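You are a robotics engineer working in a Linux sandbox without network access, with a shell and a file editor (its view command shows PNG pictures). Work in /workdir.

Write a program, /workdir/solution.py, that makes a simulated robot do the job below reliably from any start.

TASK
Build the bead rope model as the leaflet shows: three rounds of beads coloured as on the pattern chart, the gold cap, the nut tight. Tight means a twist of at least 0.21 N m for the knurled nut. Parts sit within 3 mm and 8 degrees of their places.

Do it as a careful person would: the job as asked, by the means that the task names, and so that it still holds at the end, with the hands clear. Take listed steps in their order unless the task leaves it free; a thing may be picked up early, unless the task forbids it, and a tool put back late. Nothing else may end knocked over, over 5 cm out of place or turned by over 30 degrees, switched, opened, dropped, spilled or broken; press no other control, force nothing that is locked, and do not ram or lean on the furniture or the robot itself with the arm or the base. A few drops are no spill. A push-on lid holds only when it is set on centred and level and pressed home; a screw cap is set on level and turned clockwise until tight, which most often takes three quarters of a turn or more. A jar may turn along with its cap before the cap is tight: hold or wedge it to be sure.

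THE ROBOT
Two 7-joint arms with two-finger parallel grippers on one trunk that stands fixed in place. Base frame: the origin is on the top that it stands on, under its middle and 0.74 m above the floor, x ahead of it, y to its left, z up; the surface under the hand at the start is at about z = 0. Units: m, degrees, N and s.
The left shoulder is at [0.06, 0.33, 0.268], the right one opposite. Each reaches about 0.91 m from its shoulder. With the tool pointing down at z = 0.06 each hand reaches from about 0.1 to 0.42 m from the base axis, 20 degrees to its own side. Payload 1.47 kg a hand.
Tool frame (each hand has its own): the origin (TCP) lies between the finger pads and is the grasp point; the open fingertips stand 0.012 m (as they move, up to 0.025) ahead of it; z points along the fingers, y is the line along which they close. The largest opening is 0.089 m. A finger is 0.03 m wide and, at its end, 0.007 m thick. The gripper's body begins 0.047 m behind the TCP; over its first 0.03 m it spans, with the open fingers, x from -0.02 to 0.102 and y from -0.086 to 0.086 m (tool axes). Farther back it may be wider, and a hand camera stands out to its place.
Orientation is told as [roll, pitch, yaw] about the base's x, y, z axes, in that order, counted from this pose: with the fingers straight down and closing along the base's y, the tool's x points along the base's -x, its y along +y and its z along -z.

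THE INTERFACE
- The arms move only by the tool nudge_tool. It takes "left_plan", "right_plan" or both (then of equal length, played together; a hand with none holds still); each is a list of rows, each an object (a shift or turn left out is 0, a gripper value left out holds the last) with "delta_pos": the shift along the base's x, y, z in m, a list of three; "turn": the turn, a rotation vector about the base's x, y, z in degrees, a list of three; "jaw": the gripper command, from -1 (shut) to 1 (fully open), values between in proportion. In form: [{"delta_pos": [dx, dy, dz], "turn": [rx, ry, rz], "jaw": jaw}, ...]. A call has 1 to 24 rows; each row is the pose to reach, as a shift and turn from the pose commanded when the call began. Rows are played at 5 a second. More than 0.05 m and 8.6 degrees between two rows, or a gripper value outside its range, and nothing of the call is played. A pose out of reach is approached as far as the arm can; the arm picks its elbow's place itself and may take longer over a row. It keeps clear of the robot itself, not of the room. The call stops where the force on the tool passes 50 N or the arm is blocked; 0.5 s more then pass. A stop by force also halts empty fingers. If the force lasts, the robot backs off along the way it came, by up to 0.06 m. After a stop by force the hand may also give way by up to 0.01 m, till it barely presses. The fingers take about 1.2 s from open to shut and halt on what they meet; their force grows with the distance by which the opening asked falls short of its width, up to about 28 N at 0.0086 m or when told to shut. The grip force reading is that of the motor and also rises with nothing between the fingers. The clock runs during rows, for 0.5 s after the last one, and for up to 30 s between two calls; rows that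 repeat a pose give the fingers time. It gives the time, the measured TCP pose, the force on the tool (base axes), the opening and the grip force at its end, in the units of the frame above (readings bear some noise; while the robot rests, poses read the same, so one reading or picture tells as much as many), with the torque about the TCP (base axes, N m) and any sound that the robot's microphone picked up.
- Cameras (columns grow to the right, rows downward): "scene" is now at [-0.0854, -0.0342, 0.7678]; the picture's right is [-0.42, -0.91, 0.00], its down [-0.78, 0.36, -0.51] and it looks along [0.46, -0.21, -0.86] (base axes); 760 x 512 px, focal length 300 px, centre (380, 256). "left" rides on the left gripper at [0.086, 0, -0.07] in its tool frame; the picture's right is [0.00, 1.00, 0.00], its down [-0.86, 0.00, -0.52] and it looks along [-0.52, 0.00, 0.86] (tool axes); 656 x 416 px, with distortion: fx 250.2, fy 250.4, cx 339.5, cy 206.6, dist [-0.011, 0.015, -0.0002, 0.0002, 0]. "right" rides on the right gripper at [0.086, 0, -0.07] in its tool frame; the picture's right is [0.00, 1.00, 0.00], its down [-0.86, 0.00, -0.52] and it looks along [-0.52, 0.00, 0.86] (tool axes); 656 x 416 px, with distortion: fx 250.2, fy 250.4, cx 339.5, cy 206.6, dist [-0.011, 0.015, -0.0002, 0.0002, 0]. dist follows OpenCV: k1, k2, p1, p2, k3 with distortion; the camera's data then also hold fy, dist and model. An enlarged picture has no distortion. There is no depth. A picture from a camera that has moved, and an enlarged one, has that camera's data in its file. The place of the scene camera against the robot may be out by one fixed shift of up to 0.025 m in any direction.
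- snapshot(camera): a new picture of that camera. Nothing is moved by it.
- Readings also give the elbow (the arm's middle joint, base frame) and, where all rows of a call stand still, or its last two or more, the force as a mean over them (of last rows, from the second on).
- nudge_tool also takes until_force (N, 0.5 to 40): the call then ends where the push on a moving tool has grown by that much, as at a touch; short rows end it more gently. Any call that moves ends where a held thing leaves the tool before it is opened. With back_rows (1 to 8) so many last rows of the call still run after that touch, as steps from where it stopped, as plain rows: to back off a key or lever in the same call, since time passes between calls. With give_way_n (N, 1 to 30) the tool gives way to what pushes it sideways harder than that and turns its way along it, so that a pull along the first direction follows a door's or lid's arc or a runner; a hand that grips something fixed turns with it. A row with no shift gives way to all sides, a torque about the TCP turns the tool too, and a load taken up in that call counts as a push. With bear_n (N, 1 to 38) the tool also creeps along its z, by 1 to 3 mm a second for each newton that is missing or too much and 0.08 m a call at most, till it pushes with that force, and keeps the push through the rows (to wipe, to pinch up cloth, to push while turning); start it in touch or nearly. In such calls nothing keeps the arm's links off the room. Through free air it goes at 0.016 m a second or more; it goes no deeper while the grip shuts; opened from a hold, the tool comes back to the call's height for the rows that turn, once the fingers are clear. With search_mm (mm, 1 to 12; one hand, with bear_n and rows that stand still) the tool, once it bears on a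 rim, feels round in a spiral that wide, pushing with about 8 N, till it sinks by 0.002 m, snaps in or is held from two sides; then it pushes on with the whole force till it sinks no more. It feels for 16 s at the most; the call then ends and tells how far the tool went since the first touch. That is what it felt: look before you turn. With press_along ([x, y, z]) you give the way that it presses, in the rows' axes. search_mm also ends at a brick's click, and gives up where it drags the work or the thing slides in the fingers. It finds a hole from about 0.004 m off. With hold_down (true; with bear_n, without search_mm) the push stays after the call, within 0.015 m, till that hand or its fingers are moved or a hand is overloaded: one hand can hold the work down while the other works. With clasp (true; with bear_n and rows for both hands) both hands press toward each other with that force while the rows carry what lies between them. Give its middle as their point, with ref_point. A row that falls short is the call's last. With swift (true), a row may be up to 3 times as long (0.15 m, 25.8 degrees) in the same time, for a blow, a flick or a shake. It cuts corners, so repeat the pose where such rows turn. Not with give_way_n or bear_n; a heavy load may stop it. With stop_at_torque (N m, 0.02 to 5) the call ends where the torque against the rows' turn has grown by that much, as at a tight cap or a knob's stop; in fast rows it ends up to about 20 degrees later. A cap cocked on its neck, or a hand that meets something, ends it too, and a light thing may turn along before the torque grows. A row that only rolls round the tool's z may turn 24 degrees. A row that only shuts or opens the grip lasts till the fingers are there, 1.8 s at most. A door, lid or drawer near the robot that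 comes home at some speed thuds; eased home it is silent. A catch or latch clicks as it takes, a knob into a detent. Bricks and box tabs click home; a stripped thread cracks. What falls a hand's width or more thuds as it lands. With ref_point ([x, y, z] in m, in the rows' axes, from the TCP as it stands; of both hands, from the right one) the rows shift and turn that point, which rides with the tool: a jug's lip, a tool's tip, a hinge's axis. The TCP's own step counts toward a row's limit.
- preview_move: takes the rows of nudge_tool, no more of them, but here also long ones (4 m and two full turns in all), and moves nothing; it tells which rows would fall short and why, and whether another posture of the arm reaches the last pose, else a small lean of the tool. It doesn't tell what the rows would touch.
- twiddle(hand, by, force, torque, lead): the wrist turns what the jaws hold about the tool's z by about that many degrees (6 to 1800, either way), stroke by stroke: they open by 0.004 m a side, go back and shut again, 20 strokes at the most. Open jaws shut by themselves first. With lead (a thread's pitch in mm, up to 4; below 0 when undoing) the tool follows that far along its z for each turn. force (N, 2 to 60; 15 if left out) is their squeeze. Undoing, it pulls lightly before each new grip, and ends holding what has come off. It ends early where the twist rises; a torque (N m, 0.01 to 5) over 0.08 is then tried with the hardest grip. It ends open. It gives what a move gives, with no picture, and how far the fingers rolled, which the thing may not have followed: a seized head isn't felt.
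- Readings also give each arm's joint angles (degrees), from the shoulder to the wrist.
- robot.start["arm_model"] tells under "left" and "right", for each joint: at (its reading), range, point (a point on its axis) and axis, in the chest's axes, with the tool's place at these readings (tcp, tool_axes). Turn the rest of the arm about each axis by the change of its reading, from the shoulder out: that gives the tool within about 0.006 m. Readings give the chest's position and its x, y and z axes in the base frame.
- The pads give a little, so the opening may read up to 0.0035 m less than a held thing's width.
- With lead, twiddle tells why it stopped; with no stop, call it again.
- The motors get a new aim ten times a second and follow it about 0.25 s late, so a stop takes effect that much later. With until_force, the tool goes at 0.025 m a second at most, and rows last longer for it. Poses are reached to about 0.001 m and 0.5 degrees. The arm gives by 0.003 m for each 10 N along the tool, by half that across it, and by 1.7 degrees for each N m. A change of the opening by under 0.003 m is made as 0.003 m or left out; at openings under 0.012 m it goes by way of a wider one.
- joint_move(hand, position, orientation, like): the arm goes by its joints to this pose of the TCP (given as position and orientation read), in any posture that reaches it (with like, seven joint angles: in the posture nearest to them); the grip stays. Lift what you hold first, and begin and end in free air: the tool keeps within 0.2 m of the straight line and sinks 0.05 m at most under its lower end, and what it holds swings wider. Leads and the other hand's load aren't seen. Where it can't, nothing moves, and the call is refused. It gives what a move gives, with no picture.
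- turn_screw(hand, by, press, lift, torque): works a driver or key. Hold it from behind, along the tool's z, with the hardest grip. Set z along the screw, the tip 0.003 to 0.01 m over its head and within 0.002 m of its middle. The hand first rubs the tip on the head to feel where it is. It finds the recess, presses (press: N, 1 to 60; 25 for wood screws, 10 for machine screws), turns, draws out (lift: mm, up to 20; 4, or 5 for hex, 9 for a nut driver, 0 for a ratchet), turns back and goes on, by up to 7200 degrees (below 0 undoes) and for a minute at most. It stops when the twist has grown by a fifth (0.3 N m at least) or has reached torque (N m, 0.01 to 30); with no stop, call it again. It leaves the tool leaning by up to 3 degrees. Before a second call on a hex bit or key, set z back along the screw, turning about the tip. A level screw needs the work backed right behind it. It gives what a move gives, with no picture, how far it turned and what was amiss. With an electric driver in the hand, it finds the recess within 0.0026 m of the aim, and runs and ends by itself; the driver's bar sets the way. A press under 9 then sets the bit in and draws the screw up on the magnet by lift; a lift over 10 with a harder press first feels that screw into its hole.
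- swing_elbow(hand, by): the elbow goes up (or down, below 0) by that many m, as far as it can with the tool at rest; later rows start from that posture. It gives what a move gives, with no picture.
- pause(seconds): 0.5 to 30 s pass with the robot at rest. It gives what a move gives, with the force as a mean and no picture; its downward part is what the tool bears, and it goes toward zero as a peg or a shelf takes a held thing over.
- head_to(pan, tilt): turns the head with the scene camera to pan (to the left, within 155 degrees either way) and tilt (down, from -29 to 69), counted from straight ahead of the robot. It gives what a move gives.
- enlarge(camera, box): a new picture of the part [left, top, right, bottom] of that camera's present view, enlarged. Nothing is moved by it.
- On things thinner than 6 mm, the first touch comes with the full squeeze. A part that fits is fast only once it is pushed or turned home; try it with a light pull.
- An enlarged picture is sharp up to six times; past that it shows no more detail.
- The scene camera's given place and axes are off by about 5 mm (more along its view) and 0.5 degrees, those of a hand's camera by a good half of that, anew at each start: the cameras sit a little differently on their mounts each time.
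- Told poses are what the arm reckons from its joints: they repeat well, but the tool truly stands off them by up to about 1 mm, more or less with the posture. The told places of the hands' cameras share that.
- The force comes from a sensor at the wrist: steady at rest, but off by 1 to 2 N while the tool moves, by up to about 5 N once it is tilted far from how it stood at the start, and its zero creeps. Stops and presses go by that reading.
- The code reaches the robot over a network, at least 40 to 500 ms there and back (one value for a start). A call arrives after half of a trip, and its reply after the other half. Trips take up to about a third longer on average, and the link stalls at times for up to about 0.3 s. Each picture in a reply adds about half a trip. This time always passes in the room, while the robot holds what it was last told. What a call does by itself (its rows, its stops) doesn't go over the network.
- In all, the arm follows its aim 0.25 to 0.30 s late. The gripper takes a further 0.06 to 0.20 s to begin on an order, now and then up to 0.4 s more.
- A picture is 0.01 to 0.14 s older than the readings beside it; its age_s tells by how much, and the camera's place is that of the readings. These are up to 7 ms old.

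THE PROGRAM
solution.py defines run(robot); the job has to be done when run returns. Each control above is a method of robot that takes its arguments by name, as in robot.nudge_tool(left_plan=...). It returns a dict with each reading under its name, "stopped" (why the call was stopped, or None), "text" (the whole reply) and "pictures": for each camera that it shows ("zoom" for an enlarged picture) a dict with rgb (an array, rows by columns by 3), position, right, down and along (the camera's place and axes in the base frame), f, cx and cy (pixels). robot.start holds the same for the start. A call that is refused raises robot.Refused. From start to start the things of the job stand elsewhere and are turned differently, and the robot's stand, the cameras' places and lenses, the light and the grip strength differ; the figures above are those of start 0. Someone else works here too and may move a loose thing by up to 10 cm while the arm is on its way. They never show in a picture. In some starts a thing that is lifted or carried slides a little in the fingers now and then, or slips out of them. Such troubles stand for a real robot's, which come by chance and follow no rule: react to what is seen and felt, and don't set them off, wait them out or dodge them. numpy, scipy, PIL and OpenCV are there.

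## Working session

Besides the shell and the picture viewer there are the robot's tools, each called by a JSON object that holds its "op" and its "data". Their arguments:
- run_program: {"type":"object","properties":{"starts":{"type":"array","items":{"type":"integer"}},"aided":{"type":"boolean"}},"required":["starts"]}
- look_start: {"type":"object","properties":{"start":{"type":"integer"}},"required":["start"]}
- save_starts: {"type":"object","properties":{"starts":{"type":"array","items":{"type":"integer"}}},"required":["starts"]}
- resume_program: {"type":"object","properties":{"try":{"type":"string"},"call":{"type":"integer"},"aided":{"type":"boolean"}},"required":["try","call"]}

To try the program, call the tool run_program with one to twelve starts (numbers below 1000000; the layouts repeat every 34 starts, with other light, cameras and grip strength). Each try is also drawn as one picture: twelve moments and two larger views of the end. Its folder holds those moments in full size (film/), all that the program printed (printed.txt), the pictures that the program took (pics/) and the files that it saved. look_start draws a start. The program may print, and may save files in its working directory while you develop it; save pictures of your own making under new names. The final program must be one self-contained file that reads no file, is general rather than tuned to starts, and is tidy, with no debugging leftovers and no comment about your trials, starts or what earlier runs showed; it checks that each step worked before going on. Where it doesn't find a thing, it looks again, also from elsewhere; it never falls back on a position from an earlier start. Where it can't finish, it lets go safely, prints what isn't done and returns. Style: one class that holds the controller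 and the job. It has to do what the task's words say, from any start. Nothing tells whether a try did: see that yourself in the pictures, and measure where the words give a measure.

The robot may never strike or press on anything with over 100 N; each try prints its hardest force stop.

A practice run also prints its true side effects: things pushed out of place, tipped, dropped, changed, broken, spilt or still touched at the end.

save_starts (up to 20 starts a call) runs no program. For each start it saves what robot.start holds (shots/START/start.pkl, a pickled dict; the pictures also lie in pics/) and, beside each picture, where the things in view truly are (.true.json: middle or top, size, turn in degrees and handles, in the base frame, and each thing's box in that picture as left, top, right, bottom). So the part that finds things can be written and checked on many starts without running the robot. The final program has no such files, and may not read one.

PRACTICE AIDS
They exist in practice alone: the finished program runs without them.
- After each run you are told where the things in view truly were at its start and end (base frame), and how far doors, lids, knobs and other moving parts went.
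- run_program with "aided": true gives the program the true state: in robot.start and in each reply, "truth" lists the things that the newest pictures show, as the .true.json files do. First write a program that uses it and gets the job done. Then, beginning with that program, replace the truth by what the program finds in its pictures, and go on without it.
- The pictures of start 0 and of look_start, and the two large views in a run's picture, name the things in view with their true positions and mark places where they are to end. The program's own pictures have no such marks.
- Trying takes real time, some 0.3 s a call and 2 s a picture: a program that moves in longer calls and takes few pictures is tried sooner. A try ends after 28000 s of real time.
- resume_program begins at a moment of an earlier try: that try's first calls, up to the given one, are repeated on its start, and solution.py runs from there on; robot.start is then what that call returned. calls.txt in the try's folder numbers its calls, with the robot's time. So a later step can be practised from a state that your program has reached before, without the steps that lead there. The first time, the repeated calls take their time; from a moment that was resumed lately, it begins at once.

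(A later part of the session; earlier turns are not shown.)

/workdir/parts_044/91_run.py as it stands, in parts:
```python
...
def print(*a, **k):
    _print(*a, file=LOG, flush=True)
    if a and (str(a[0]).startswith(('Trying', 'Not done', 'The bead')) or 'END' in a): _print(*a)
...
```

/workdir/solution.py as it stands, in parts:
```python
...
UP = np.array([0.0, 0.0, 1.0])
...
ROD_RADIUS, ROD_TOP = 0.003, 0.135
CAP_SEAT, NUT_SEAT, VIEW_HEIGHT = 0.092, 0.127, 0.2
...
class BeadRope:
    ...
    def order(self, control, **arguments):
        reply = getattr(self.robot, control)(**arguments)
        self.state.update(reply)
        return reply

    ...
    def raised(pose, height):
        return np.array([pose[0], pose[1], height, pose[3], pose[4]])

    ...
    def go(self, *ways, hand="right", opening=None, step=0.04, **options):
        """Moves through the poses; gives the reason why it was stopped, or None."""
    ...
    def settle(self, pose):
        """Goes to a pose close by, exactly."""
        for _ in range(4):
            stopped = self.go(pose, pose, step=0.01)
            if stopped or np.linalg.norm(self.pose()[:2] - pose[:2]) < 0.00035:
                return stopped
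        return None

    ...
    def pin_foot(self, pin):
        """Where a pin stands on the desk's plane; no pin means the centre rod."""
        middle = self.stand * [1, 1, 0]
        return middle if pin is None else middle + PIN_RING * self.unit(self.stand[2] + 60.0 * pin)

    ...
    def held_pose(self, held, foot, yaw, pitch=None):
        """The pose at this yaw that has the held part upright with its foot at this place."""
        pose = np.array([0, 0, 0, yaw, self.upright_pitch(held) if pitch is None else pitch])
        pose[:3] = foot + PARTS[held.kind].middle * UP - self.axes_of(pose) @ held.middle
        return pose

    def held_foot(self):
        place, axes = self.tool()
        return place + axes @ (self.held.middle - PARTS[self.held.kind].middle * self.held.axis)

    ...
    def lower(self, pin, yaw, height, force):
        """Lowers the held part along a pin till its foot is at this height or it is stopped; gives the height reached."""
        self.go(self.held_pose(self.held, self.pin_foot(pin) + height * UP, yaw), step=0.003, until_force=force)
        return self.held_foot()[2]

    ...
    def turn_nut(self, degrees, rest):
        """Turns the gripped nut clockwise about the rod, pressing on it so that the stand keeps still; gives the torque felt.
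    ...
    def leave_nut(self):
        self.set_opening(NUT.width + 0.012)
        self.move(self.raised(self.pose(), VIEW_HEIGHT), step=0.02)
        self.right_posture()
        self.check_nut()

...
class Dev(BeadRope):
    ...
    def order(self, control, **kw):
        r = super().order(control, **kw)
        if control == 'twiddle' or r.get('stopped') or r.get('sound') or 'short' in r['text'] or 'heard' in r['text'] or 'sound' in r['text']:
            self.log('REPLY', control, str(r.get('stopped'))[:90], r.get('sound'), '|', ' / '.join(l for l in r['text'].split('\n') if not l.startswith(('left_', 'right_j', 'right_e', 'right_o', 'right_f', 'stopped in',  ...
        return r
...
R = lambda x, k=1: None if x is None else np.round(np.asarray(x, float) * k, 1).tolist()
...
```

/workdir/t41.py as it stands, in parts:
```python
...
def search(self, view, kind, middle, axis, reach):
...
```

```bash
cd /workdir && grep -h "lower (None" runs/0[34]*_start*/log.txt | python3 -c "
import sys,re,collections
cap=collections.Counter();nut=collections.Counter()
for l in sys.stdin:
    m=re.search(r'\[([\d.]+), ([\d.]+)\]',l); h,r=map(float,m.groups())
    (cap if h<100 else nut)[(h,round(r*2)/2)]+=1
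print(sorted(cap.items()));print(sorted(nut.items()))"; ls runs/044_start20428 | head -20; head -5 runs/044_start20428/calls.txt; grep -n "until_force" runs/044_start20428/calls.txt | tail -50 | cut -c1-250
```

```text
[((88.0, 91.5), 2), ((88.0, 92.0), 36), ((88.0, 92.5), 13), ((88.0, 94.5), 1)]
[((124.0, 131.0), 9), ((124.0, 131.5), 22), ((124.0, 132.0), 16), ((124.0, 132.5), 1), ((124.0, 134.0), 1), ((124.0, 134.5), 4), ((124.0, 135.0), 1), ((124.0, 135.5), 7), ((124.0, 136.0), 3), ((124.0, 136.5), 3), ((124.0, 137.0), 3), ((124.0, 137.5), 1), ((132.0, 131.5), 10), ((132.0, 132.0), 14), ((132.0, 132.5), 1), ((132.0, 133.0), 1), ((132.0, 133.5), 4), ((132.0, 134.0), 1), ((134.0, 133.5), 8), ((134.0, 134.0), 10), ((134.0, 134.5), 5)]
calls.txt
film
film.png
pics
printed.txt
solution.py
1 3.0 s nudge_tool
2 5.1 s nudge_tool
3 5.4 s snapshot
4 8.1 s nudge_tool
5 8.4 s snapshot
```

```bash
cd /workdir && cat parts/20_vision.py
```

```text
    # ------------------------------------------------------------------ pictures

    def lens_of(self, picture, hand):
        """A hand camera's place and axes in the tool frame, with its focal length, centre and size."""
        place, axes = self.tool(hand)
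        facing = Rotation.from_matrix(np.array([picture[name] for name in ("right", "down", "along")]).T).as_matrix()
        return SimpleNamespace(place=(picture["position"] - place) @ axes, axes=axes.T @ facing, f=picture["f"],
                               centre=np.array([picture["cx"], picture["cy"]]), size=np.array(picture["rgb"].shape[1::-1]))

    def view_from(self, tool, opening, hand="right", lens=None):
        """The geometry of a picture taken at this place and axes of the TCP, with a mask of the hand's own fingers."""
        lens = lens or self.lenses[hand]
        place, axes = tool
        view = SimpleNamespace(f=lens.f, centre=lens.centre, size=lens.size, hand=hand, tool=tool,
                               told=(place + axes @ self.lenses[hand].place, axes @ self.lenses[hand].axes),
                               fingers=np.zeros(lens.size[::-1], np.uint8))
        face, tip = opening / 2, self.fingertip(opening)
        pad = [(x, face + thick, tip - back) for x in (-0.015, 0.015)
               for thick, back in ((0, 0), (0.007, 0), (0, 0.04), (0.014, 0.04))]
        links = [(x, y, z) for x in (-0.018, 0.018) for y, z in (
            (face + 0.002, tip - 0.04), (face + 0.018, tip - 0.038), (face + 0.037, tip - 0.06), (0.05, -0.09), (0.012, -0.08))]
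        margin = 0.0005 if self.calibrated and hand == "right" else 0.005
        for part in (pad, links):
            for side in (-1, 1):
                self.paint(view, view.fingers, place + np.multiply(part, [1, side, 1]) @ axes.T, margin)
        return view

    def make_view(self, picture, hand="right"):
        """A picture just taken, undistorted and white-balanced, with its geometry."""
        lens = self.lens_of(picture, hand)
        view = self.view_from(self.tool(hand), self.width(hand), hand, lens)
        rgb = np.asarray(picture["rgb"], np.float32) / 255
        if picture.get("dist") is not None:
            matrix = np.array([[lens.f, 0, lens.centre[0]], [0, lens.f, lens.centre[1]], [0, 0, 1]])
            told = matrix + np.diag([0, picture.get("fy", lens.f) - lens.f, 0])
            maps = cv2.initUndistortRectifyMap(told, np.asarray(picture["dist"], float), None, matrix,
                                               tuple(map(int, lens.size)), cv2.CV_32FC1)
            rgb = cv2.remap(rgb, *maps, cv2.INTER_LINEAR, borderMode=cv2.BORDER_REPLICATE)
            view.fingers[(np.minimum(*maps) < 0) | (maps[0] > lens.size[0] - 1) | (maps[1] > lens.size[1] - 1)] = 1
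        if hand not in self.white:
            _, saturation, value = cv2.split(cv2.cvtColor(rgb, cv2.COLOR_RGB2HSV))
            grey = rgb[(saturation < 0.3) & (value > 0.2) & (value < 0.9)]
            self.white[hand] = np.median(grey / grey.mean(1, keepdims=True), 0) if len(grey) else np.ones(3, np.float32)
        view.rgb = rgb / self.white[hand]
        view.hsv = cv2.cvtColor(cv2.GaussianBlur(view.rgb, (0, 0), 0.6), cv2.COLOR_RGB2HSV)
        view.hsv[..., 0] = (view.hsv[..., 0] + 90) % 360 - 90
        return view

    def look(self, hand="right"):
        return self.make_view(self.robot.snapshot(camera=hand)["pictures"][hand], hand)

    def look_closely(self, points):
        """An enlarged picture of these points, taken at rest."""
        self.order("pause", seconds=0.5)
        whole = self.view_from(self.tool(), self.width())
        pixels = self.project(whole, points).clip(0, whole.size)
        share = np.clip((np.ptp(pixels, axis=0) / whole.size).max(), 0.17, 1)
        corner = np.clip((pixels.min(0) + pixels.max(0) - share * whole.size) / 2, 0, (1 - share) * whole.size)
        box = [int(value) for value in (*corner, *(corner + share * whole.size))]
        return self.make_view(self.robot.enlarge(camera="right", box=box)["pictures"]["zoom"])

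    def camera(self, view, mount=None):
        """Place and axes of a view's camera, corrected by how it sits on its mount."""
        mount = self.mount[view.hand] if mount is None else mount
        place, axes = view.told
        return place + axes @ mount[:3], axes @ Rotation.from_rotvec(mount[3:]).as_matrix()

    def project(self, view, points, mount=None):
        place, axes = self.camera(view, mount)
        local = (points - place) @ axes
        return view.centre + view.f * local[..., :2] / np.maximum(local[..., 2:], 1e-3)

    def on_level(self, view, pixel, height):
        """Where a pixel's ray meets a level plane, or None."""
        place, axes = self.camera(view)
        ray = axes @ np.append((pixel - view.centre) / view.f, 1)
        return place + ray * (height - place[2]) / ray[2] if ray[2] < -0.2 * np.linalg.norm(ray) else None

    def scale(self, view, points):
        """Pixels to a metre at these points."""
        place, axes = self.camera(view)
        return view.f / np.maximum((points - place) @ axes[:, 2], 1e-3)

    def paint(self, view, mask, points, margin=0.0):
        """Marks the picture of the points' convex hull, grown by the margin, in a mask."""
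        place, axes = self.camera(view)
        points = (points[:, None] + margin * np.vstack([axes.T[:2], -axes.T[:2]])).reshape(-1, 3)
        depth = (points - place) @ axes[:, 2]
        ahead, behind = points[depth >= 0.01], points[depth < 0.01]
        if not len(ahead):
            return
        if len(behind):
            share = (depth[depth >= 0.01, None] - 0.01) / (depth[depth >= 0.01, None] - depth[depth < 0.01])
            ahead = np.vstack([ahead, (ahead[:, None] + share[..., None] * (behind - ahead[:, None])).reshape(-1, 3)])
        hull = cv2.convexHull(np.round(self.project(view, ahead)).clip(-30000, 30000).astype(np.int32))
        cv2.fillConvexPoly(mask, hull, 1)
        cv2.polylines(mask, [hull], True, 1, 2)

    @staticmethod
    def unmasked(view, pixels, mask, border=2):
        inside = ((pixels >= border) & (pixels < view.size - 1 - border)).all(-1)
        column, row = np.moveaxis(np.clip(pixels + 0.5, 0, view.size - 1).astype(int), -1, 0)
        return inside & (mask[row, column] == 0)

    @staticmethod
    def sample(image, pixels):
        flat = np.float32(pixels).reshape(len(pixels), -1, 2)
        values = cv2.remap(image, flat[..., 0], flat[..., 1], cv2.INTER_LINEAR, borderMode=cv2.BORDER_REPLICATE)
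        return values.reshape(pixels.shape[:-1] + image.shape[2:])

    @staticmethod
    def tinted(hsv, name):
        low, high = HUES[name]
        least = {"wood": 0.2, "yellow": 0.4}.get(name, 0.3)
        return (hsv[..., 0] > low) & (hsv[..., 0] < high) & (hsv[..., 1] > least) & (hsv[..., 2] > 0.07)

    # ------------------------------------------------------------------ the boards

    @classmethod
    def board_points(cls, pose, spots):
        """Points (across, up) of a board that stands at pose = [x, y, heading of its lower edge]."""
        pose = np.asarray(pose)[..., None, :]
        slope = cls.unit(pose[..., 2] + 90) * np.cos(BOARD_LEAN) + UP * np.sin(BOARD_LEAN)
        return pose * [1, 1, 0] + spots[:, :1] * cls.unit(pose[..., 2]) + spots[:, 1:] * slope

    def board_corners(self, name):
        """The corners of a board, from a bead's height up, and the points on the desk under its upper ones."""
        half = BOARDS[name][0] / 2
        front = self.board_points(self.boards[name], np.array(list(product((-half, half), (BEAD.height, BOARD_HEIGHT)))))
        return np.vstack([front, front[1::2] * [1, 1, 0]])

    def find_board(self, name, views):
        """The pose at which the board's drawings match the views best, or None."""
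        width, marks = BOARDS[name]

        def pattern(pitch):
            across, up = np.arange(pitch / 2, width, pitch) - width / 2, np.arange(pitch / 2, 0.27, pitch)
            spots = np.stack(np.meshgrid(across, up), -1).reshape(-1, 2)
            shade = np.ones(len(spots))
            for u, v, a, b, level in marks:
                depth = (1 - np.linalg.norm((spots - (u, v)) / (a, b), axis=1)) * min(a, b)
                shade = np.minimum(shade, 1 - (1 - level) * np.clip(0.5 + depth / 0.008, 0, 1))
            return spots, shade

        def score(poses, spots, shade):
            points, total = self.board_points(poses, spots), 0
            for view, image in zip(views, images):
                pixels = self.project(view, points)
                seen = self.unmasked(view, pixels, view.fingers)
                count = seen.sum(-1, keepdims=True) + 1e-6
                values = self.sample(image, pixels.clip(-9, 9999))
                a, b = ((x - (x * seen).sum(-1, keepdims=True) / count) * seen for x in (values, shade))
                match = (a * b).sum(-1) / np.sqrt(((a * a).sum(-1) + 0.02 * count[:, 0]) * ((b * b).sum(-1) + 0.01))
                total = total + np.maximum(match, 0) ** 3 * count[:, 0] / len(shade)
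            return total

        images = [np.log(cv2.GaussianBlur(view.rgb.min(2), (0, 0), 1.5) + 0.03) for view in views]
        step = width / 12
        grid = np.stack(np.meshgrid(np.arange(0.2, 1.0, step), np.arange(-0.7, 0.4, step), np.arange(-60, 61, 10)), -1)
        grid = grid.reshape(-1, 3)
        grid[:, 2] += np.degrees(np.arctan2(grid[:, 1], grid[:, 0])) - 60
        spots, shade = pattern(width / 20)
        coarse = np.concatenate([np.flatnonzero(part)[::max(part.sum() // 25, 1)] for part in (shade < 0.5, shade > 0.95)])
        scores = np.concatenate([score(part, spots[coarse], shade[coarse])
                                 for part in np.array_split(grid, len(grid) // 2000 + 1)])
        near = grid[np.argsort(-scores)[:300]]
        near = near[np.argsort(-score(near, spots, shade))[:4]]
        best = min((minimize(lambda pose: -score(pose[None], spots, shade)[0], start, method="Nelder-Mead",
                             options={"initial_simplex": start + np.vstack([np.zeros(3), np.diag([0.01, 0.01, 5])]),
                                      "xatol": 0.05, "fatol": 0.002}) for start in near), key=lambda result: result.fun)
        return best.x if -best.fun > 0.5 else None

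    def read_chart(self, views):
        """The colours of the three rounds, anticlockwise from the chart's right; None if a dot is unclear."""
        around = np.array([(0, 0), (1, 0), (-1, 0), (0, 1), (0, -1)]) * 0.004
        points = self.board_points(self.boards["chart"], (CHART_DOTS[:, :, None] + around).reshape(-1, 2))
        votes = np.zeros((len(COLOURS), len(points)))
        for view in views:
            pixels = self.project(view, points)
            hsv = self.sample(view.hsv, pixels.clip(-9, 9999))
            votes += [self.tinted(hsv, colour) & self.unmasked(view, pixels, view.fingers) for colour in COLOURS]
        votes = votes.reshape(len(COLOURS), 3, 6, -1).sum(-1)
        if (votes.max(0) < np.maximum(4, 0.75 * votes.sum(0))).any():
            return None
        return [[COLOURS[k] for k in row] for row in votes.argmax(0)]

    # ------------------------------------------------------------------ things on the desk

    def blind_mask(self, view):
        """Pixels in which the desk isn't seen: the fingers, the boards and the stand."""
        mask = view.fingers.copy()
        for name in self.boards:
            self.paint(view, mask, self.board_corners(name)[:4], 0.003)
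        if self.held is not None:
            self.paint(view, mask, self.held_points(view.tool, 0.003))
        if self.stand is not None:
            shape = [(PIN_RING + BEAD.radius, z) for z in (STAND_FLOOR, STAND_FLOOR + BEAD.height * max(self.filled))]
            self.paint(view, mask, self.pin_foot(None) + self.solid(shape, 24), 0.002)
            if self.capped:
                self.paint(view, mask, self.pin_foot(None) + self.solid([(CAP.radius, 0.09), (CAP.radius, 0.13)], 24), 0.002)
        return mask

    def blobs(self, view, kind, mask, blind, split=True):
        """The round patches of a mask that are as large as a part of this kind would be there."""
        found, near_blind = [], cv2.dilate(blind, np.ones((3, 3), np.uint8))
        for contour in cv2.findContours(np.uint8(mask & (blind == 0)), cv2.RETR_EXTERNAL, cv2.CHAIN_APPROX_NONE)[0]:
            hull = cv2.convexHull(contour)
            moments = cv2.moments(hull)
            if moments["m00"] < 20:
                continue
            pixel = np.array([moments["m10"], moments["m01"]]) / moments["m00"]
            place = self.on_level(view, pixel, BLOB_HEIGHT)
            if place is None or not (-0.2 < place[0] < 1.0 and -0.85 < place[1] < 0.4):
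                continue
            slant = np.hypot(1, np.linalg.norm(pixel - view.centre) / view.f)
            radius = PARTS[kind].radius * self.scale(view, place)
            size = (moments["m00"] + cv2.arcLength(hull, True) / 2) / (np.pi * radius ** 2 * slant)
            spread = np.linalg.eigvalsh([[moments["mu20"], moments["mu11"]], [moments["mu11"], moments["mu02"]]])
            cut = 1 - self.unmasked(view, contour[:, 0].astype(float), near_blind, 1).mean()
            if 0.55 < size < 1.55 and spread[1] < (1.5 * slant) ** 2 * spread[0] and cut < 0.15:
                if self.stands_out(view, kind, contour[:, 0] - pixel, pixel):
                    found.append(SimpleNamespace(kind=kind, place=place, range=np.linalg.norm(place - self.camera(view)[0])))
            elif split and 1 < size < 6 and radius > 6:
                for piece in self.pieces(view, contour, 0.65 * radius):
                    found += self.blobs(view, kind, piece, blind, split=False)
        return found

    def stands_out(self, view, kind, spokes, pixel):
        """Tells a part from a shadow or a stain: it has a sharp outline, and the nut is dark and grey all over."""
        outward = spokes / (np.linalg.norm(spokes, axis=1, keepdims=True) + 1e-9)
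        inner, outer = (np.log(self.sample(view.rgb, pixel + spokes + step * outward) + 0.03) for step in (-2.5, 3))
        sharpness = np.median(np.linalg.norm(outer - inner, axis=1))
        if kind != "nut":
            return sharpness > 0.3
        return sharpness > 0.5 and np.median(self.sample(view.hsv, pixel + 0.6 * spokes)[:, 1]) < 0.25

    @staticmethod
    def pieces(view, contour, neck):
        """Masks of the parts of a patch that hang together by narrow necks."""
        patch = cv2.drawContours(np.zeros_like(view.fingers), [contour], 0, 1, -1)
        count, cores = cv2.connectedComponents(np.uint8(cv2.distanceTransform(patch, cv2.DIST_L2, 5) > neck))
        return [cv2.distanceTransform(np.uint8(cores != core), cv2.DIST_L2, 5) < neck for core in range(1, count)]

    def masks(self, view):
        """For each kind of part, masks of the pixels that have its colour, the widest last."""
        masks = {colour: [self.tinted(view.hsv, colour)] for colour in COLOURS}
        value = view.hsv[..., 2]
        span = int(6 * NUT.radius * view.f / self.camera(view)[0][2]) | 1
        desk = cv2.morphologyEx(value, cv2.MORPH_CLOSE, np.ones((span, span), np.uint8))
        plain = (view.hsv[..., 1] < 0.4) & ~np.any([mask[0] for mask in masks.values()], 0) | (value < 0.07)
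        return dict(masks, cap=masks["yellow"], nut=[(value < share * desk) & plain for share in (0.35, 0.45, 0.55)])

    def detect(self, view):
        """The loose beads, the cap and the nut that a view shows. The dark nut isn't sought in the shade under the boards."""
        blind, shaded = self.blind_mask(view), self.blind_mask(view)
        for name in self.boards:
            self.paint(view, shaded, self.board_corners(name), 0.003)
        found = self.agreed([blob for kind, masks in self.masks(view).items() for mask in masks
                             for blob in self.blobs(view, kind, mask, shaded if kind == "nut" else blind)], 0.015)
        taken = [(self.shoulders["right"], 0.08), (np.zeros(2), 0.06)] + [(s.place[:2], 0.024) for s in found if s.kind != "nut"]
        if self.stand is not None:
            taken.append((self.stand[:2], STAND_RADIUS))
        return [seen for seen in found
                if seen.kind != "nut" or all(np.linalg.norm(seen.place[:2] - place) > gap for place, gap in taken)]

    @staticmethod
    def agreed(sightings, spread):
        """Groups sightings of the same kind and place; gives each group's mean, the best seen first."""
        groups = []
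        for seen in sorted(sightings, key=lambda s: s.range):
            group = next((g for g in groups if g[0].kind == seen.kind and np.linalg.norm(g[0].place - seen.place) < spread), None)
            if group is None:
                groups.append([seen])
            else:
                group.append(seen)
        things = [SimpleNamespace(kind=g[0].kind, axis=UP, votes=len(g), range=g[0].range,
                                  place=np.average([s.place for s in g], 0, [s.range ** -4 for s in g])) for g in groups]
        return sorted(things, key=lambda thing: (-thing.votes, thing.range))

    def spot_stand(self, views):
        """The middle of the wooden disc on the grey desk, roughly, or None. Once known, it is sought near its last place."""
        step = 0.004
        grid = np.stack(np.meshgrid(np.arange(0.05, 0.9, step), np.arange(-0.75, 0.3, step), [0.02], indexing="ij"), -1)[:, :, 0]
        offsets = np.arange(-23, 24) * step
        radius = np.hypot(*np.meshgrid(offsets, offsets))
        rim, beside = np.float32((radius > 0.046) & (radius < 0.066)), np.float32((radius > 0.072) & (radius < 0.09))
        wood, seen = np.zeros(grid.shape[:2], np.float32), np.zeros(grid.shape[:2], np.float32)
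        for view in views:
            blind = view.fingers.copy()
            for name in self.boards:
                self.paint(view, blind, self.board_corners(name), 0.003)
            pixels = self.project(view, grid).clip(-9, 9999)
            clear = self.unmasked(view, pixels, blind)
            seen += clear
            wood += clear * self.sample(np.float32(self.tinted(view.hsv, "wood")), pixels)
        shares = [cv2.filter2D(wood / np.maximum(seen, 1), -1, kernel / kernel.sum()) for kernel in (rim, beside)]
        match = shares[0] - shares[1]
        if self.stand is not None:
            match[np.linalg.norm(grid[..., :2] - self.stand[:2], axis=2) > 0.15] = 0
        best = np.unravel_index(match.argmax(), match.shape)
        return grid[best][:2] if match[best] > 0.3 else None
```

```bash
cd /workdir && awk '$2>1090 && $2<1112' runs/045_start20428/calls.txt; cat runs/045_start20428/printed.txt | tail -5; ls e3*.py; cat e36.py | head -40; cat parts/25_fit.py
```

```text
751 1090.7 s nudge_tool
752 1091.8 s nudge_tool
753 1093.1 s pause
754 1093.5 s enlarge
755 1094.7 s nudge_tool
756 1096.4 s nudge_tool
757 1097.6 s nudge_tool
758 1098.9 s nudge_tool
759 1100.2 s nudge_tool
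760 1101.4 s nudge_tool
761 1102.7 s pause
762 1103.0 s enlarge
763 1104.5 s nudge_tool
764 1105.9 s nudge_tool
765 1107.2 s nudge_tool
766 1108.4 s nudge_tool
767 1110.1 s nudge_tool
768 1111.4 s nudge_tool
The bead rope model is built and its nut is tight: it bore 0.44 N m.
1399.7 END 858 s real, calls 874 [3, 3, 3, 3, 3, 3] True True True [18.0, 8.0, 29.0, 44.0, 19.0, 20.0, 36.0]
e33.py
e34.py
e35.py
e36.py
from ed import *
sub(J,"""        print("Not done: " + ", ".join(missing) if missing else "The bead rope model is built and its nut is tight.")
""","""        if missing:
            print("Not done: " + ", ".join(missing))
        else:
            print(f"The bead rope model is built and its nut is tight: it bore {max(self.torques):.2f} N m.")
""")
    # ------------------------------------------------------------------ fitting shapes to edges

    def outline(self, view, points, place, count=90, mount=None):
        """Evenly spread points on a convex solid's outline, in its own frame, with their outward normals in the picture."""
        pixels = self.project(view, place(points), mount)
        hull = cv2.convexHull(np.float32(pixels), returnPoints=False)[:, 0]
        following = np.roll(hull, -1)
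        sides = pixels[following] - pixels[hull]
        lengths = np.linalg.norm(sides, axis=1) + 1e-9
        ends = np.cumsum(lengths)
        along = (np.arange(count) + 0.5) / count * ends[-1]
        k = np.searchsorted(ends, along)
        share = ((ends[k] - along) / lengths[k])[:, None]
        normals = sides[k, ::-1] * [1, -1] / lengths[k, None]
        normals *= np.sign(((pixels[hull[k]] - pixels[hull].mean(0)) * normals).sum(1, keepdims=True))
        return points[hull[k]] * share + points[following[k]] * (1 - share), normals

    def edges(self, image, pixels, normals, reach, half=None, length=2.0):
        """Shift along each normal to the clearest edge, and its strength.

        A one-channel image must fall outwards; with half, a pair of edges that far to either side is sought.
        """
        extra = 1.0 if half is None else np.ceil(half.max()) + 1.0
        steps = np.arange(-np.ceil(reach) - extra, np.ceil(reach) + extra + 0.01, 0.5)
        beside = np.linspace(-length, length, 5)[:, None] * (normals[:, ::-1] * [1, -1])[:, None, None]
        profile = self.sample(image, pixels[:, None, None] + steps[:, None, None] * normals[:, None, None] + beside).mean(2)
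        slope = np.zeros_like(profile)
        slope[:, 2:-2] = profile[:, :-4] - profile[:, 4:] + profile[:, 1:-3] - profile[:, 3:-1]
        slope = np.linalg.norm(slope, axis=2) if slope.ndim == 3 else np.maximum(slope, 0)
        if half is not None:
            slope = np.array([np.sqrt(np.interp(steps - h, steps, s) * np.interp(steps + h, steps, s))
                              for s, h in zip(slope, half)])
        weighted = slope * np.where(np.abs(steps) <= reach, 1 - 0.3 * (steps / reach) ** 2, 0)
        k, rows = weighted.argmax(1).clip(1, len(steps) - 2), np.arange(len(pixels))
        before, peak, after = (slope[rows, k + d] for d in (-1, 0, 1))
        fine = np.clip(0.5 * (before - after) / np.minimum(before - 2 * peak + after, -1e-9), -1, 1)
        return steps[k] + 0.5 * fine, peak * ((peak >= before) & (peak >= after))

    def trace(self, view, image, points, normals, place, reach, mask, mount=None, half=None, least=0.03):
        """Matches model points with edges of the picture."""
        pixels = self.project(view, place(points), mount)
        keep = self.unmasked(view, pixels, mask)
        if not keep.any():
            return []
        points, normals, pixels = points[keep], normals[keep], pixels[keep]
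        shift, strength = self.edges(image, pixels, normals, reach, None if half is None else half[keep],
                                     2.0 if half is None else 4.0)
        return [SimpleNamespace(view=view, points=points, normals=normals, targets=pixels + shift[:, None] * normals,
                                strength=strength, weights=np.clip(strength / least - 1, 0, 2) / 2)]

    def fit(self, start, doubt, pose_of, traces_of, reaches):
        """Moves a model's parameters till its edges lie on the picture's; gives them and the share of edges that agree."""
        def misses(values, traces):
            place, mount = pose_of(values)
            return np.concatenate([((self.project(t.view, place(t.points), mount) - t.targets) * t.normals).sum(1)
                                   for t in traces])

        start, doubt = np.asarray(start, float), np.asarray(doubt, float)
        values = start.copy()
        for reach in reaches:
            traces = traces_of(values, reach)
            if not traces:
                return values, 0.0
            weights = np.concatenate([t.weights for t in traces])
            for _ in range(4):
                miss = misses(values, traces)
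                slopes = np.array([misses(values + step, traces) - miss for step in np.diag(doubt * 1e-3)]).T * 1e3
                trust = weights / (1 + (miss / (0.3 * reach)) ** 2)
                values = values - doubt * np.linalg.solve((slopes.T * trust) @ slopes + np.eye(len(values)),
                                                          (slopes.T * trust) @ miss + (values - start) / doubt)
        return values, float(np.mean((np.abs(misses(values, traces)) < 1.5) & (weights > 0)))

    @staticmethod
    def placing(origin, turn):
        """The map from a part's own frame to the base frame; turn is a rotation vector in degrees."""
        axes = Rotation.from_rotvec(turn, degrees=True).as_matrix()
        return lambda points: origin + points @ axes.T

    def stand_traces(self, view, place, reach, mount=None, rim=True, pins=True):
        """The edges of the stand's wooden disc and of its pins, as far as beads, pins and fingers leave them free."""
        feet, tops = np.vstack([PIN_RING * self.unit(np.arange(6) * 60.0), np.zeros(3)]), [PIN_TOP] * 6 + [ROD_TOP]
        columns = [(foot, 0.0045, top + 0.002) for foot, top in zip(place(feet), tops)]
        for foot, count in zip(place(feet), self.filled):
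            top = STAND_FLOOR + count * BEAD.height
            columns += [(foot, BEAD.radius + 0.001, top - 0.003), (foot, BEAD.radius - 0.003, top + 0.001)][:2 * count]
        eye, mask = self.camera(view, mount)[0], view.fingers.copy()
        if self.held is not None:
            self.paint(view, mask, self.held_points(view.tool, 0.002))
        if self.capped:
            self.paint(view, mask, place(self.solid(CAP.shape + CAP.rings, 24) + CAP_SEAT * UP), 0.003)

        def free(points):
            rays = place(points) - eye
            clear = np.ones(len(points), bool)
            for foot, radius, top in columns:
                nearest = rays[:, :2] @ (foot - eye)[:2] / ((rays[:, :2] ** 2).sum(1) + 1e-9)
                entry = (top - eye[2]) / rays[:, 2]
                passing = eye + np.minimum(np.maximum(nearest, entry), 1)[:, None] * rays
                own = (np.linalg.norm((rays + eye - foot)[:, :2], axis=1) < 1e-4) & (radius < 0.01)
                clear &= (entry > 1) | (np.linalg.norm((passing - foot)[:, :2], axis=1) > radius) | own
            return clear

        traces = []
        if rim:
            points, normals = self.outline(view, self.solid(STAND_SHAPE, 90), place, 120, mount)
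            keep = free(points)
            red, blue = view.rgb[..., 0], view.rgb[..., 2]
            image = view.rgb if reach < 3 else cv2.GaussianBlur(np.minimum((red - blue) / (red + blue + 0.03), 0.3), (0, 0), 1)
            traces += self.trace(view, image, points[keep], normals[keep], place, reach, mask, mount)
        if pins:
            points = np.array([foot + UP * z for foot, top in zip(feet, tops) for z in np.arange(top - 0.003, 0.045, -0.004)])
            points = points[free(points)]
            if len(points):
                along = self.project(view, place(points + 0.001 * UP), mount) - self.project(view, place(points), mount)
                normals = along[:, ::-1] * [1, -1] / (np.linalg.norm(along, axis=1, keepdims=True) + 1e-9)
                half = np.where(points[:, :2].any(1), PIN_RADIUS, ROD_RADIUS) * self.scale(view, place(points))
                traces += self.trace(view, view.rgb, points, normals, place, min(reach, 5), mask, mount, half)
        return traces

    def fit_stand(self, view, guess, turned=True):
        """The stand's [x, y, heading] in one close view, from a guess that is good to about 1 cm, or None.

        Unless it may have been turned, the guess's heading counts for more than a few glimpses of pins.
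        """
        def pose_of(values):
            return self.placing(values[[0, 1, 3]], UP * values[2]), None

        def rim(values, reach):
            return self.stand_traces(view, pose_of(values)[0], reach, pins=False)

        def whole(values, reach):
            return self.stand_traces(view, pose_of(values)[0], reach)

        def match(heading):
            place = self.placing(values[[0, 1, 3]], UP * heading)
            strengths = [t.strength for t in self.stand_traces(view, place, 1.5, rim=False)]
            return np.mean(np.minimum(strengths, 0.3)) if strengths else 0

        wide = 0.012 * self.scale(view, np.append(guess[:2], 0.02))
        lift = 0.0002 if self.calibrated else 0.005
        values, _ = self.fit(np.append(guess, 0), [0.02, 0.02, 1, lift], pose_of, rim, (wide, wide / 2, 5, 3))
        values[2] = max(guess[2] + np.arange(-30, 30, 1.5), key=match) if turned else guess[2]
        values, share = self.fit(values, [0.003, 0.003, 3 if turned else 0.3, lift], pose_of, whole, (4, 2.5, 2))
        return values[:3] if share > 0.5 else None

    def fit_mount(self, views, guesses):
        """The camera's shift and turn on its mount and the stand's pose, from views all round the stand, or None."""
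        def pose_of(values):
            return self.placing(values[:3] * [1, 1, 0], UP * values[2]), values[3:]

        def traces_of(values, reach):
            place, mount = pose_of(values)
            return [t for view in views for t in self.stand_traces(view, place, reach, mount, pins=reach < 6)]

        headings = np.array([guess[2] for guess in guesses])
        heading = headings[0] + np.median((headings - headings[0] + 30) % 60 - 30)
        start = np.concatenate([np.mean(guesses, 0)[:2], [heading], self.mount["right"]])
        values, share = self.fit(start, [0.01, 0.01, 5] + [0.003] * 3 + [0.006] * 3, pose_of, traces_of, (24, 12, 6, 4, 3, 2, 2))
        return (values[3:], values[:3]) if share > 0.6 else None

    def ring(self, view, radius, height, place, count=40):
        """Points on a circle about a part's axis, with their outward normals in the picture."""
        points = self.solid([(radius, height)], count)
        pixels = self.project(view, place(points))
        normals = (np.roll(pixels, -1, 0) - np.roll(pixels, 1, 0))[:, ::-1] * [1, -1]
        normals *= np.sign(((pixels - pixels.mean(0)) * normals).sum(1, keepdims=True))
        return points, normals / (np.linalg.norm(normals, axis=1, keepdims=True) + 1e-9)

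    def fit_part(self, view, kind, middle, axis, moves, doubt, reaches=(10, 6, 3, 2), mask=None):
        """A part's middle and axis in the base frame, from a guess, with the share of its edges that agree.

        The moves are the directions in which it may be shifted (three) and the lines about which it may be turned (two).
        """
        part, upright = PARTS[kind], Rotation.align_vectors([axis], [UP])[0]
        shade, body = np.log(view.rgb + 0.05) / 3, self.solid(part.shape, 48)
        mask = view.fingers if mask is None else mask

        def pose_of(values):
            turn = Rotation.from_rotvec(values[3:] @ moves[3:], degrees=True) * upright
            foot = middle + values[:3] @ moves[:3] - turn.apply(part.middle * UP)
            return self.placing(foot, turn.as_rotvec(degrees=True)), None

        def traces_of(values, reach):
            place = pose_of(values)[0]
            foot, top = place(np.array([0 * UP, part.height * UP]))
            faces = (self.camera(view)[0] - top) @ (top - foot) > 0.1 * part.height * np.linalg.norm(self.camera(view)[0] - top)
            lines = [self.outline(view, body, place, 50)] + [self.ring(view, *ring, place) for ring in part.rings if faces]
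            return [t for line in lines for t in self.trace(view, shade, *line, place, reach, mask)]

        values, share = self.fit(np.zeros(5), doubt, pose_of, traces_of, reaches)
        found, above = pose_of(values)[0](np.array([part.middle * UP, (part.middle + 1) * UP]))
        support = sum(np.minimum(trace.strength / 0.2, 1).sum() - 0.2 * len(trace.points) for trace in traces_of(values, 1.5))
        return SimpleNamespace(kind=kind, middle=found, axis=above - found, share=share, support=support)

    def fit_held(self, view):
        """The held part's middle and axis in the tool frame, or None if the view doesn't show it."""
        place, axes = view.tool
        kind, middle, axis = self.held.kind, self.held.middle, self.held.axis
        moves, doubt = np.vstack([axes.T, axes.T[:2]]), [0.003, 0.001, 0.003, 2, 10]
        guesses = [(middle, axis)]
        for _ in range(2):
            best = max((self.fit_part(view, kind, place + axes @ m, axes @ a, moves, doubt) for m, a in guesses),
                       key=lambda fit: fit.share)
            if best.share > 0.75:
                break
            guesses = [(middle + [x, 0, z], Rotation.from_euler("y", tilt, degrees=True).apply(axis))
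                       for x in (-0.004, 0, 0.004) for z in np.arange(-0.008, 0.0081, 0.002) for tilt in (-15, 0, 15)]
        if best.share < 0.5:
            return None
        return SimpleNamespace(kind=kind, middle=(best.middle - place) @ axes, axis=best.axis @ axes, share=best.share)

    def slide_nut(self, view, shade, guess, tilt, heading, reach):
        """Slides the outline of the nut, resting at this tilt, over the desk; gives the pose at which it matches best."""
        turn = Rotation.from_euler("yz", [tilt, heading], degrees=True)
        body = turn.apply(self.solid(NUT.shape, 48) - NUT.middle * UP)
        middle = self.on_level(view, self.project(view, guess), -body[:, 2].min())
        points, normals = self.outline(view, body, self.placing(middle, np.zeros(3)), 60)
        middles = middle + np.array(list(product(*[np.arange(-reach, reach, 0.0003)] * 2, [0])))
        pixels, step = self.project(view, middles[:, None] + points), 0.0003 * self.scale(view, middle) * normals
        matches = np.sqrt(np.minimum(np.abs(self.sample(shade, pixels + step) - self.sample(shade, pixels - step)), 0.15)).mean(1)
        return SimpleNamespace(middle=middles[matches.argmax()], turn=turn, axis=turn.apply(UP), match=matches.max())

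    def fit_nut(self, view, thing):
        """The dark nut on the desk, or None. Each way to rest is judged by the outline, the knurl's run and the black hole."""
        def likeness(fit):
            eye = self.camera(view)[0] - fit.middle
            eye = fit.turn.inv().apply(eye / np.linalg.norm(eye))
            seen = (side[1:] + side[:-1]) @ eye > 0.6 * NUT.radius
            pixels = self.project(view, fit.middle + fit.turn.apply(side.reshape(-1, 3)).reshape(side.shape))
            angles = 2 * np.arctan2(*np.diff(pixels, axis=0)[seen].T[::-1])
            knurl = -(self.sample(grain, pixels[1:][seen]) * np.column_stack([np.cos(angles), np.sin(angles)])).sum(1).mean()
            darkness = level - self.sample(darkest, self.project(view, fit.middle - [0.9 * NUT.middle * fit.axis]))[0]
            return fit.match + 0.2 * knurl + 0.2 * np.clip(darkness + 0.6 * eye[2], -0.3, 0.3) * (eye[2] < -0.2)

        blur = 0.0002 * self.scale(view, thing.place)
        shade = cv2.GaussianBlur(np.log(view.hsv[..., 2] + 0.05), (0, 0), blur)
        dy, dx = np.gradient(shade - cv2.GaussianBlur(shade, (0, 0), 5 * blur))
        tensor = cv2.GaussianBlur(np.dstack([dx * dx - dy * dy, 2 * dx * dy, dx * dx + dy * dy]), (0, 0), 4 * blur)
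        grain = tensor[..., :2] / (tensor[..., 2:] + 1e-12)
        darkest = cv2.erode(cv2.GaussianBlur(shade, (0, 0), 2 * blur), np.ones((int(9 * blur) + 1,) * 2, np.uint8))
        radii, heights = np.transpose(NUT.shape)
        side = np.array([self.solid([(np.interp(z, heights, radii), z - NUT.middle)], 48)
                         for z in np.arange(0.003, 0.023, 0.001)])
        rough = max((self.slide_nut(view, shade, thing.place, 90, heading, 0.011) for heading in range(0, 360, 60)),
                    key=lambda fit: fit.match).middle
        level = np.percentile(self.sample(shade, self.project(view, rough + self.solid([(0.005, 0), (0.01, 0)]))), 25)
        best = max((self.slide_nut(view, shade, rough, tilt, heading, 0.004) for tilt in NUT_TILTS
                    for heading in range(0, 360, 8 if tilt % 180 else 360)), key=likeness)
        return best if best.match > 0.28 else None

    def fit_resting(self, view, thing):
        """A part on the desk, upright or else fallen over: its middle and axis, or None if the view doesn't show it."""
        def fallen(tilt, heading):
            axis = Rotation.from_euler("yz", [tilt, heading], degrees=True).apply(UP)
            moves = np.vstack([np.eye(3), UP, self.unit(heading + 90)])
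            return self.fit_part(view, thing.kind, middle, axis, moves, [0.003, 0.003, 0.0002, 10, 5], (16, 10, 6, 3, 2))

        if thing.kind == "nut":
            return self.fit_nut(view, thing)
        part, moves = PARTS[thing.kind], np.eye(3)[[0, 1, 2, 0, 1]]
        middles = np.append(thing.place[:2], part.middle) + np.vstack([np.zeros(3), self.solid([(0.18 * part.radius, 0)], 6)])
        fit = max((self.fit_part(view, thing.kind, middle, UP, moves, [0.003, 0.003, 0.0003, 0.1, 0.1]) for middle in middles),
                  key=lambda other: other.share)
        if fit.share < 0.7 and thing.kind != "cap":
            middle = self.on_level(view, self.project(view, fit.middle), part.radius - 0.001)
            others = [fallen(tilt, heading) for tilt in (56, 90) for heading in np.arange(0, 360, 20.0)]
            fit = max([fit, *others], key=lambda other: other.support + 5 * (other is fit))
        return fit if fit.share > 0.45 else None
```

```bash
cd /workdir && cat > x1.py <<'EOF'
def trial(s):
    yaw = s.pose()[3]
    s.held.middle = np.array([-0.0006, 0.0001, 0.017])
    base = s.held_pose(s.held, s.pin_foot(None) + (ROD_TOP + 0.003) * UP, yaw)
    s.settle(base)
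    for dy in (2, 1, 0, -1, -2, -3):
        row = []
        for dx in (-3, -2, -1, 0, 1, 2):
            pose = base + np.array([dx, dy, 0, 0, 0]) * 0.001
            s.go(s.raised(s.pose(), base[2]), step=0.01)
            s.settle(pose)
            s.go(pose - [0, 0, 0.014, 0, 0], step=0.003, until_force=4)
            row.append((R(s.pose()[:2] - base[:2], 1e3), round(s.held_foot()[2] * 1e3, 1)))
        print('Trying', dy, row)
    s.go(s.raised(s.pose(), base[2]), step=0.01)
EOF
python3 mkres.py 45 20428 146 x1.py && wc -l solution.py
```

```text
1742 solution.py
```

{"op": "resume_program", "data": {"try": "045_start20428", "call": 762, "aided": true}}

```text
start 20428: the program ran to its end; ended at 1331 s after 180 calls; force stops 0; side effects: rm knob is still touched; picture: runs/046_start20428/film.png
truly, at the start (base frame, m): pin stand middle [0.403, -0.148, 0.068], turned -45.0 degrees; pink model bead middle [0.295, -0.109, 0.011], turned 52.0 degrees; yellow model bead middle [0.491, -0.273, 0.011], turned -75.0 degrees; teal model bead middle [0.529, -0.374, 0.011], turned 110.0 degrees; pink model bead middle [0.159, -0.207, 0.011], turned 52.0 degrees; yellow model bead middle [0.324, -0.236, 0.011], turned -98.0 degrees; teal model bead middle [0.544, -0.185, 0.011], turned -86.0 degrees; teal model bead middle [0.39, -0.538, 0.011], turned -114.0 degrees; pink model bead middle [0.333, -0.338, 0.011], turned -168.0 degrees; yellow model bead middle [0.377, 0.003, 0.011], turned 175.0 degrees; teal model bead middle [0.057, -0.052, 0.011], turned -25.0 degrees; pink model bead middle [0.197, 0.159, 0.011], turned -36.0 degrees; yellow model bead middle [0.591, -0.257, 0.011], turned -35.0 degrees; yellow model bead middle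 [0.538, -0.49, 0.011], turned -165.0 degrees; teal model bead middle [0.295, 0.098, 0.011], turned 45.0 degrees; pink model bead middle [0.448, -0.436, 0.011], turned 83.0 degrees
truly, at the end (base frame, m): pin stand middle [0.399, -0.15, 0.068], turned -48.0 degrees; pink model bead middle [0.378, -0.126, 0.037], turned 67.0 degrees; yellow model bead middle [0.432, -0.142, 0.037], turned -56.0 degrees; teal model bead middle [0.389, -0.18, 0.037], turned 152.0 degrees; yellow model bead middle [0.367, -0.156, 0.037], turned -89.0 degrees; teal model bead middle [0.409, -0.119, 0.037], turned -69.0 degrees; teal model bead middle [0.366, -0.156, 0.081], turned -59.0 degrees; pink model bead middle [0.421, -0.173, 0.037], turned -112.0 degrees; yellow model bead middle [0.409, -0.119, 0.059], turned 156.0 degrees; yellow model bead middle [0.389, -0.18, 0.059], turned 5.0 degrees; yellow model bead middle [0.421, -0.173, 0.081], turned -74.0 degrees; pink model bead middle [0.367, -0.156, 0.059], turned 124.0 degrees; yellow model bead middle [0.378, -0.125, 0.081], turned -125.0 degrees; teal model bead middle [0.378, -0.125, 0.059], turned -88.0 degrees; pink model bead middle [0.409, -0.119, 0.081], turned -80.0 degrees; gold end cap middle [0.399, -0.149, 0.109], turned -156.0 degrees
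Trying 2 [([-4.2, 2.3], np.float64(135.3)), ([-3.0, 2.3], np.float64(135.3)), ([-1.0, 2.1], np.float64(135.3)), ([-0.1, 1.7], np.float64(135.2)), ([0.1, 1.6], np.float64(135.1)), ([2.4, 2.0], np.float64(135.3))]
Trying 1 [([-2.8, 1.1], np.float64(135.2)), ([-2.1, 0.8], np.float64(135.1)), ([-0.7, 1.2], np.float64(135.1)), ([-0.1, 0.9], np.float64(135.1)), ([0.9, 0.6], np.float64(134.9)), ([2.0, 1.3], np.float64(135.0))]
Trying 0 [([-3.3, -0.0], np.float64(135.1)), ([-1.9, 0.4], np.float64(135.4)), ([-1.3, -0.2], np.float64(135.3)), ([-0.2, -0.2], np.float64(135.0)), ([1.4, -0.3], np.float64(134.7)), ([1.7, 0.1], np.float64(135.2))]
Trying -1 [([-2.6, -0.9], np.float64(135.1)), ([-2.1, -1.2], np.float64(135.1)), ([-0.5, -1.2], np.float64(134.2)), ([0.4, -0.6], np.float64(134.3)), ([0.2, -2.2], np.float64(131.5)), ([1.8, -0.9], np.float64(134.3))]
Trying -2 [([-2.9, -2.2], np.float64(135.2)), ([-0.0, -2.3], np.float64(131.7)), ([-0.8, -1.9], np.float64(135.1)), ([0.3, -2.2], np.float64(135.2)), ([0.8, -1.6], np.float64(134.9)), ([2.0, -2.1], np.float64(134.9))]
Trying -3 [([-3.5, -3.3], np.float64(131.8)), ([-2.2, -3.0], np.float64(133.8)), ([-1.3, -3.2], np.float64(134.9)), ([-0.1, -3.2], np.float64(135.3)), ([1.1, -2.5], np.float64(135.2)), ([1.2, -3.0], np.float64(135.3))]
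```

```bash
cd /workdir && cat > x1.py <<'EOF'
def trial(s):
    yaw = s.pose()[3]
    s.held.middle = np.array([-0.0006, 0.0001, 0.017])
    base = s.held_pose(s.held, s.pin_foot(None) + (ROD_TOP + 0.005) * UP, yaw)
    s.settle(base)
    rest = dict(s.state)
    print('Trying', s.lower(None, yaw, NUT_SEAT - 0.003, 4), R(s.pose()[:2] - base[:2], 1e3))
    t = s.state['time_s']
    r = s.order('nudge_tool', right_plan=[{}] * 2, bear_n=6, search_mm=3)
    print('Trying', r['text'][:900].replace('\n', ' / '))
    print('Trying', s.state['time_s'] - t, s.held_foot()[2], R(s.pose()[:2] - base[:2], 1e3), s.state['right_wrist_force'])
    s.held, s.nut_on = None, True
    print('Trying', s.turn_nut(90, rest), s.pose())
    s.leave_nut()
    print('Trying', s.nut_on, s.stand)
EOF
python3 mkres.py 45 20428 146 x1.py && wc -l solution.py
```

```text
1742 solution.py
```

{"op": "resume_program", "data": {"try": "045_start20428", "call": 762, "aided": true}}

```text
start 20428: the program ran to its end; ended at 1129 s after 12 calls; force stops 0; side effects: none; picture: runs/047_start20428/film.png
truly, at the start (base frame, m): pin stand middle [0.403, -0.148, 0.068], turned -45.0 degrees; pink model bead middle [0.295, -0.109, 0.011], turned 52.0 degrees; yellow model bead middle [0.491, -0.273, 0.011], turned -75.0 degrees; teal model bead middle [0.529, -0.374, 0.011], turned 110.0 degrees; pink model bead middle [0.159, -0.207, 0.011], turned 52.0 degrees; yellow model bead middle [0.324, -0.236, 0.011], turned -98.0 degrees; teal model bead middle [0.544, -0.185, 0.011], turned -86.0 degrees; teal model bead middle [0.39, -0.538, 0.011], turned -114.0 degrees; pink model bead middle [0.333, -0.338, 0.011], turned -168.0 degrees; yellow model bead middle [0.377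, 0.003, 0.011], turned 175.0 degrees; teal model bead middle [0.057, -0.052, 0.011], turned -25.0 degrees; pink model bead middle [0.197, 0.159, 0.011], turned -36.0 degrees; yellow model bead middle [0.591, -0.257, 0.011], turned -35.0 degrees; yellow model bead middle [0.538, -0.49, 0.011], turned -165.0 degrees; teal model bead middle [0.295, 0.098, 0.011], turned 45.0 degrees; pink model bead middle [0.448, -0.436, 0.011], turned 83.0 degrees
truly, at the end (base frame, m): pin stand middle [0.403, -0.148, 0.068], turned -45.0 degrees; pink model bead middle [0.38, -0.125, 0.037], turned 70.0 degrees; yellow model bead middle [0.436, -0.14, 0.037], turned -54.0 degrees; yellow model bead middle [0.371, -0.156, 0.037], turned -86.0 degrees; teal model bead middle [0.411, -0.116, 0.037], turned -67.0 degrees; teal model bead middle [0.37, -0.157, 0.081], turned -56.0 degrees; pink model bead middle [0.426, -0.171, 0.037], turned -109.0 degrees; yellow model bead middle [0.411, -0.116, 0.059], turned 158.0 degrees; teal model bead middle [0.434, -0.139, 0.081], turned 40.0 degrees; pink model bead middle [0.434, -0.139, 0.059], turned -64.0 degrees; yellow model bead middle [0.427, -0.171, 0.081], turned -71.0 degrees; teal model bead middle [0.426, -0.171, 0.059], turned 22.0 degrees; pink model bead middle [0.371, -0.156, 0.059], turned 127.0 degrees; yellow model bead middle [0.38, -0.125, 0.081], turned -122.0 degrees; teal model bead middle [0.38, -0.125, 0.059], turned -86.0 degrees; pink model bead middle [0.411, -0.116, 0.081], turned -77.0 degrees
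Trying 0.13449321867785466 [0.5, -0.6]
Trying time_s: 1118.7 / left_position: [0.2698, 0.1699, 0.5495] / left_orientation: [0.3, -0.1, 19.8] / left_wrist_force: [-0.1, -0.2, -0.9] / left_mean force: [-0.12, -0.11, -0.83] / left_ft_torque: [0.03, -0.01, 0.0] / left_gripper_width: 0.0887 / left_finger_force: 0.1 / left_joint angles: [38.7, -23.4, -0.6, 83.3, -0.6, 120.3, -122.3] / left_elbow: [0.0069, 0.3731, 0.5577] / right_position: [0.4033, -0.1491, 0.1598] / right_orientation: [0.5, 0.3, -62.6] / right_wrist_force: [0.3, -0.9, 1.0] / right_mean force: [-0.47, -1.23, 5.9] / right_ft_torque: [0.02, -0.01, 0.0] / right_gripper_width: 0.0293 / right_finger_force: 24.6 / right_joint angles: [38.4, -10.9, -10.6, 140.5, -2.2, 49.7, -88.0] / right_elbow: [0.0621, -0.3411, 0.5661] / right joints allow a turn about the tool's z of: [270.0, -90.0] / the right tool went since the first touch: [-0.0006, -0.0017, -0.0026] / chest position: [-0.0, -0.0001, 0.268] / chest axes: [[1.0, 0.0,
Trying 7.2999999999999545 0.13179969944497252 [-0.2, -2.3] [0.3, -0.9, 1.0]
Trying 0.02 [   0.4019   -0.1483    0.1595 -152.7       0.2   ]
Trying True [  0.4035  -0.1468 -45.2052]
```

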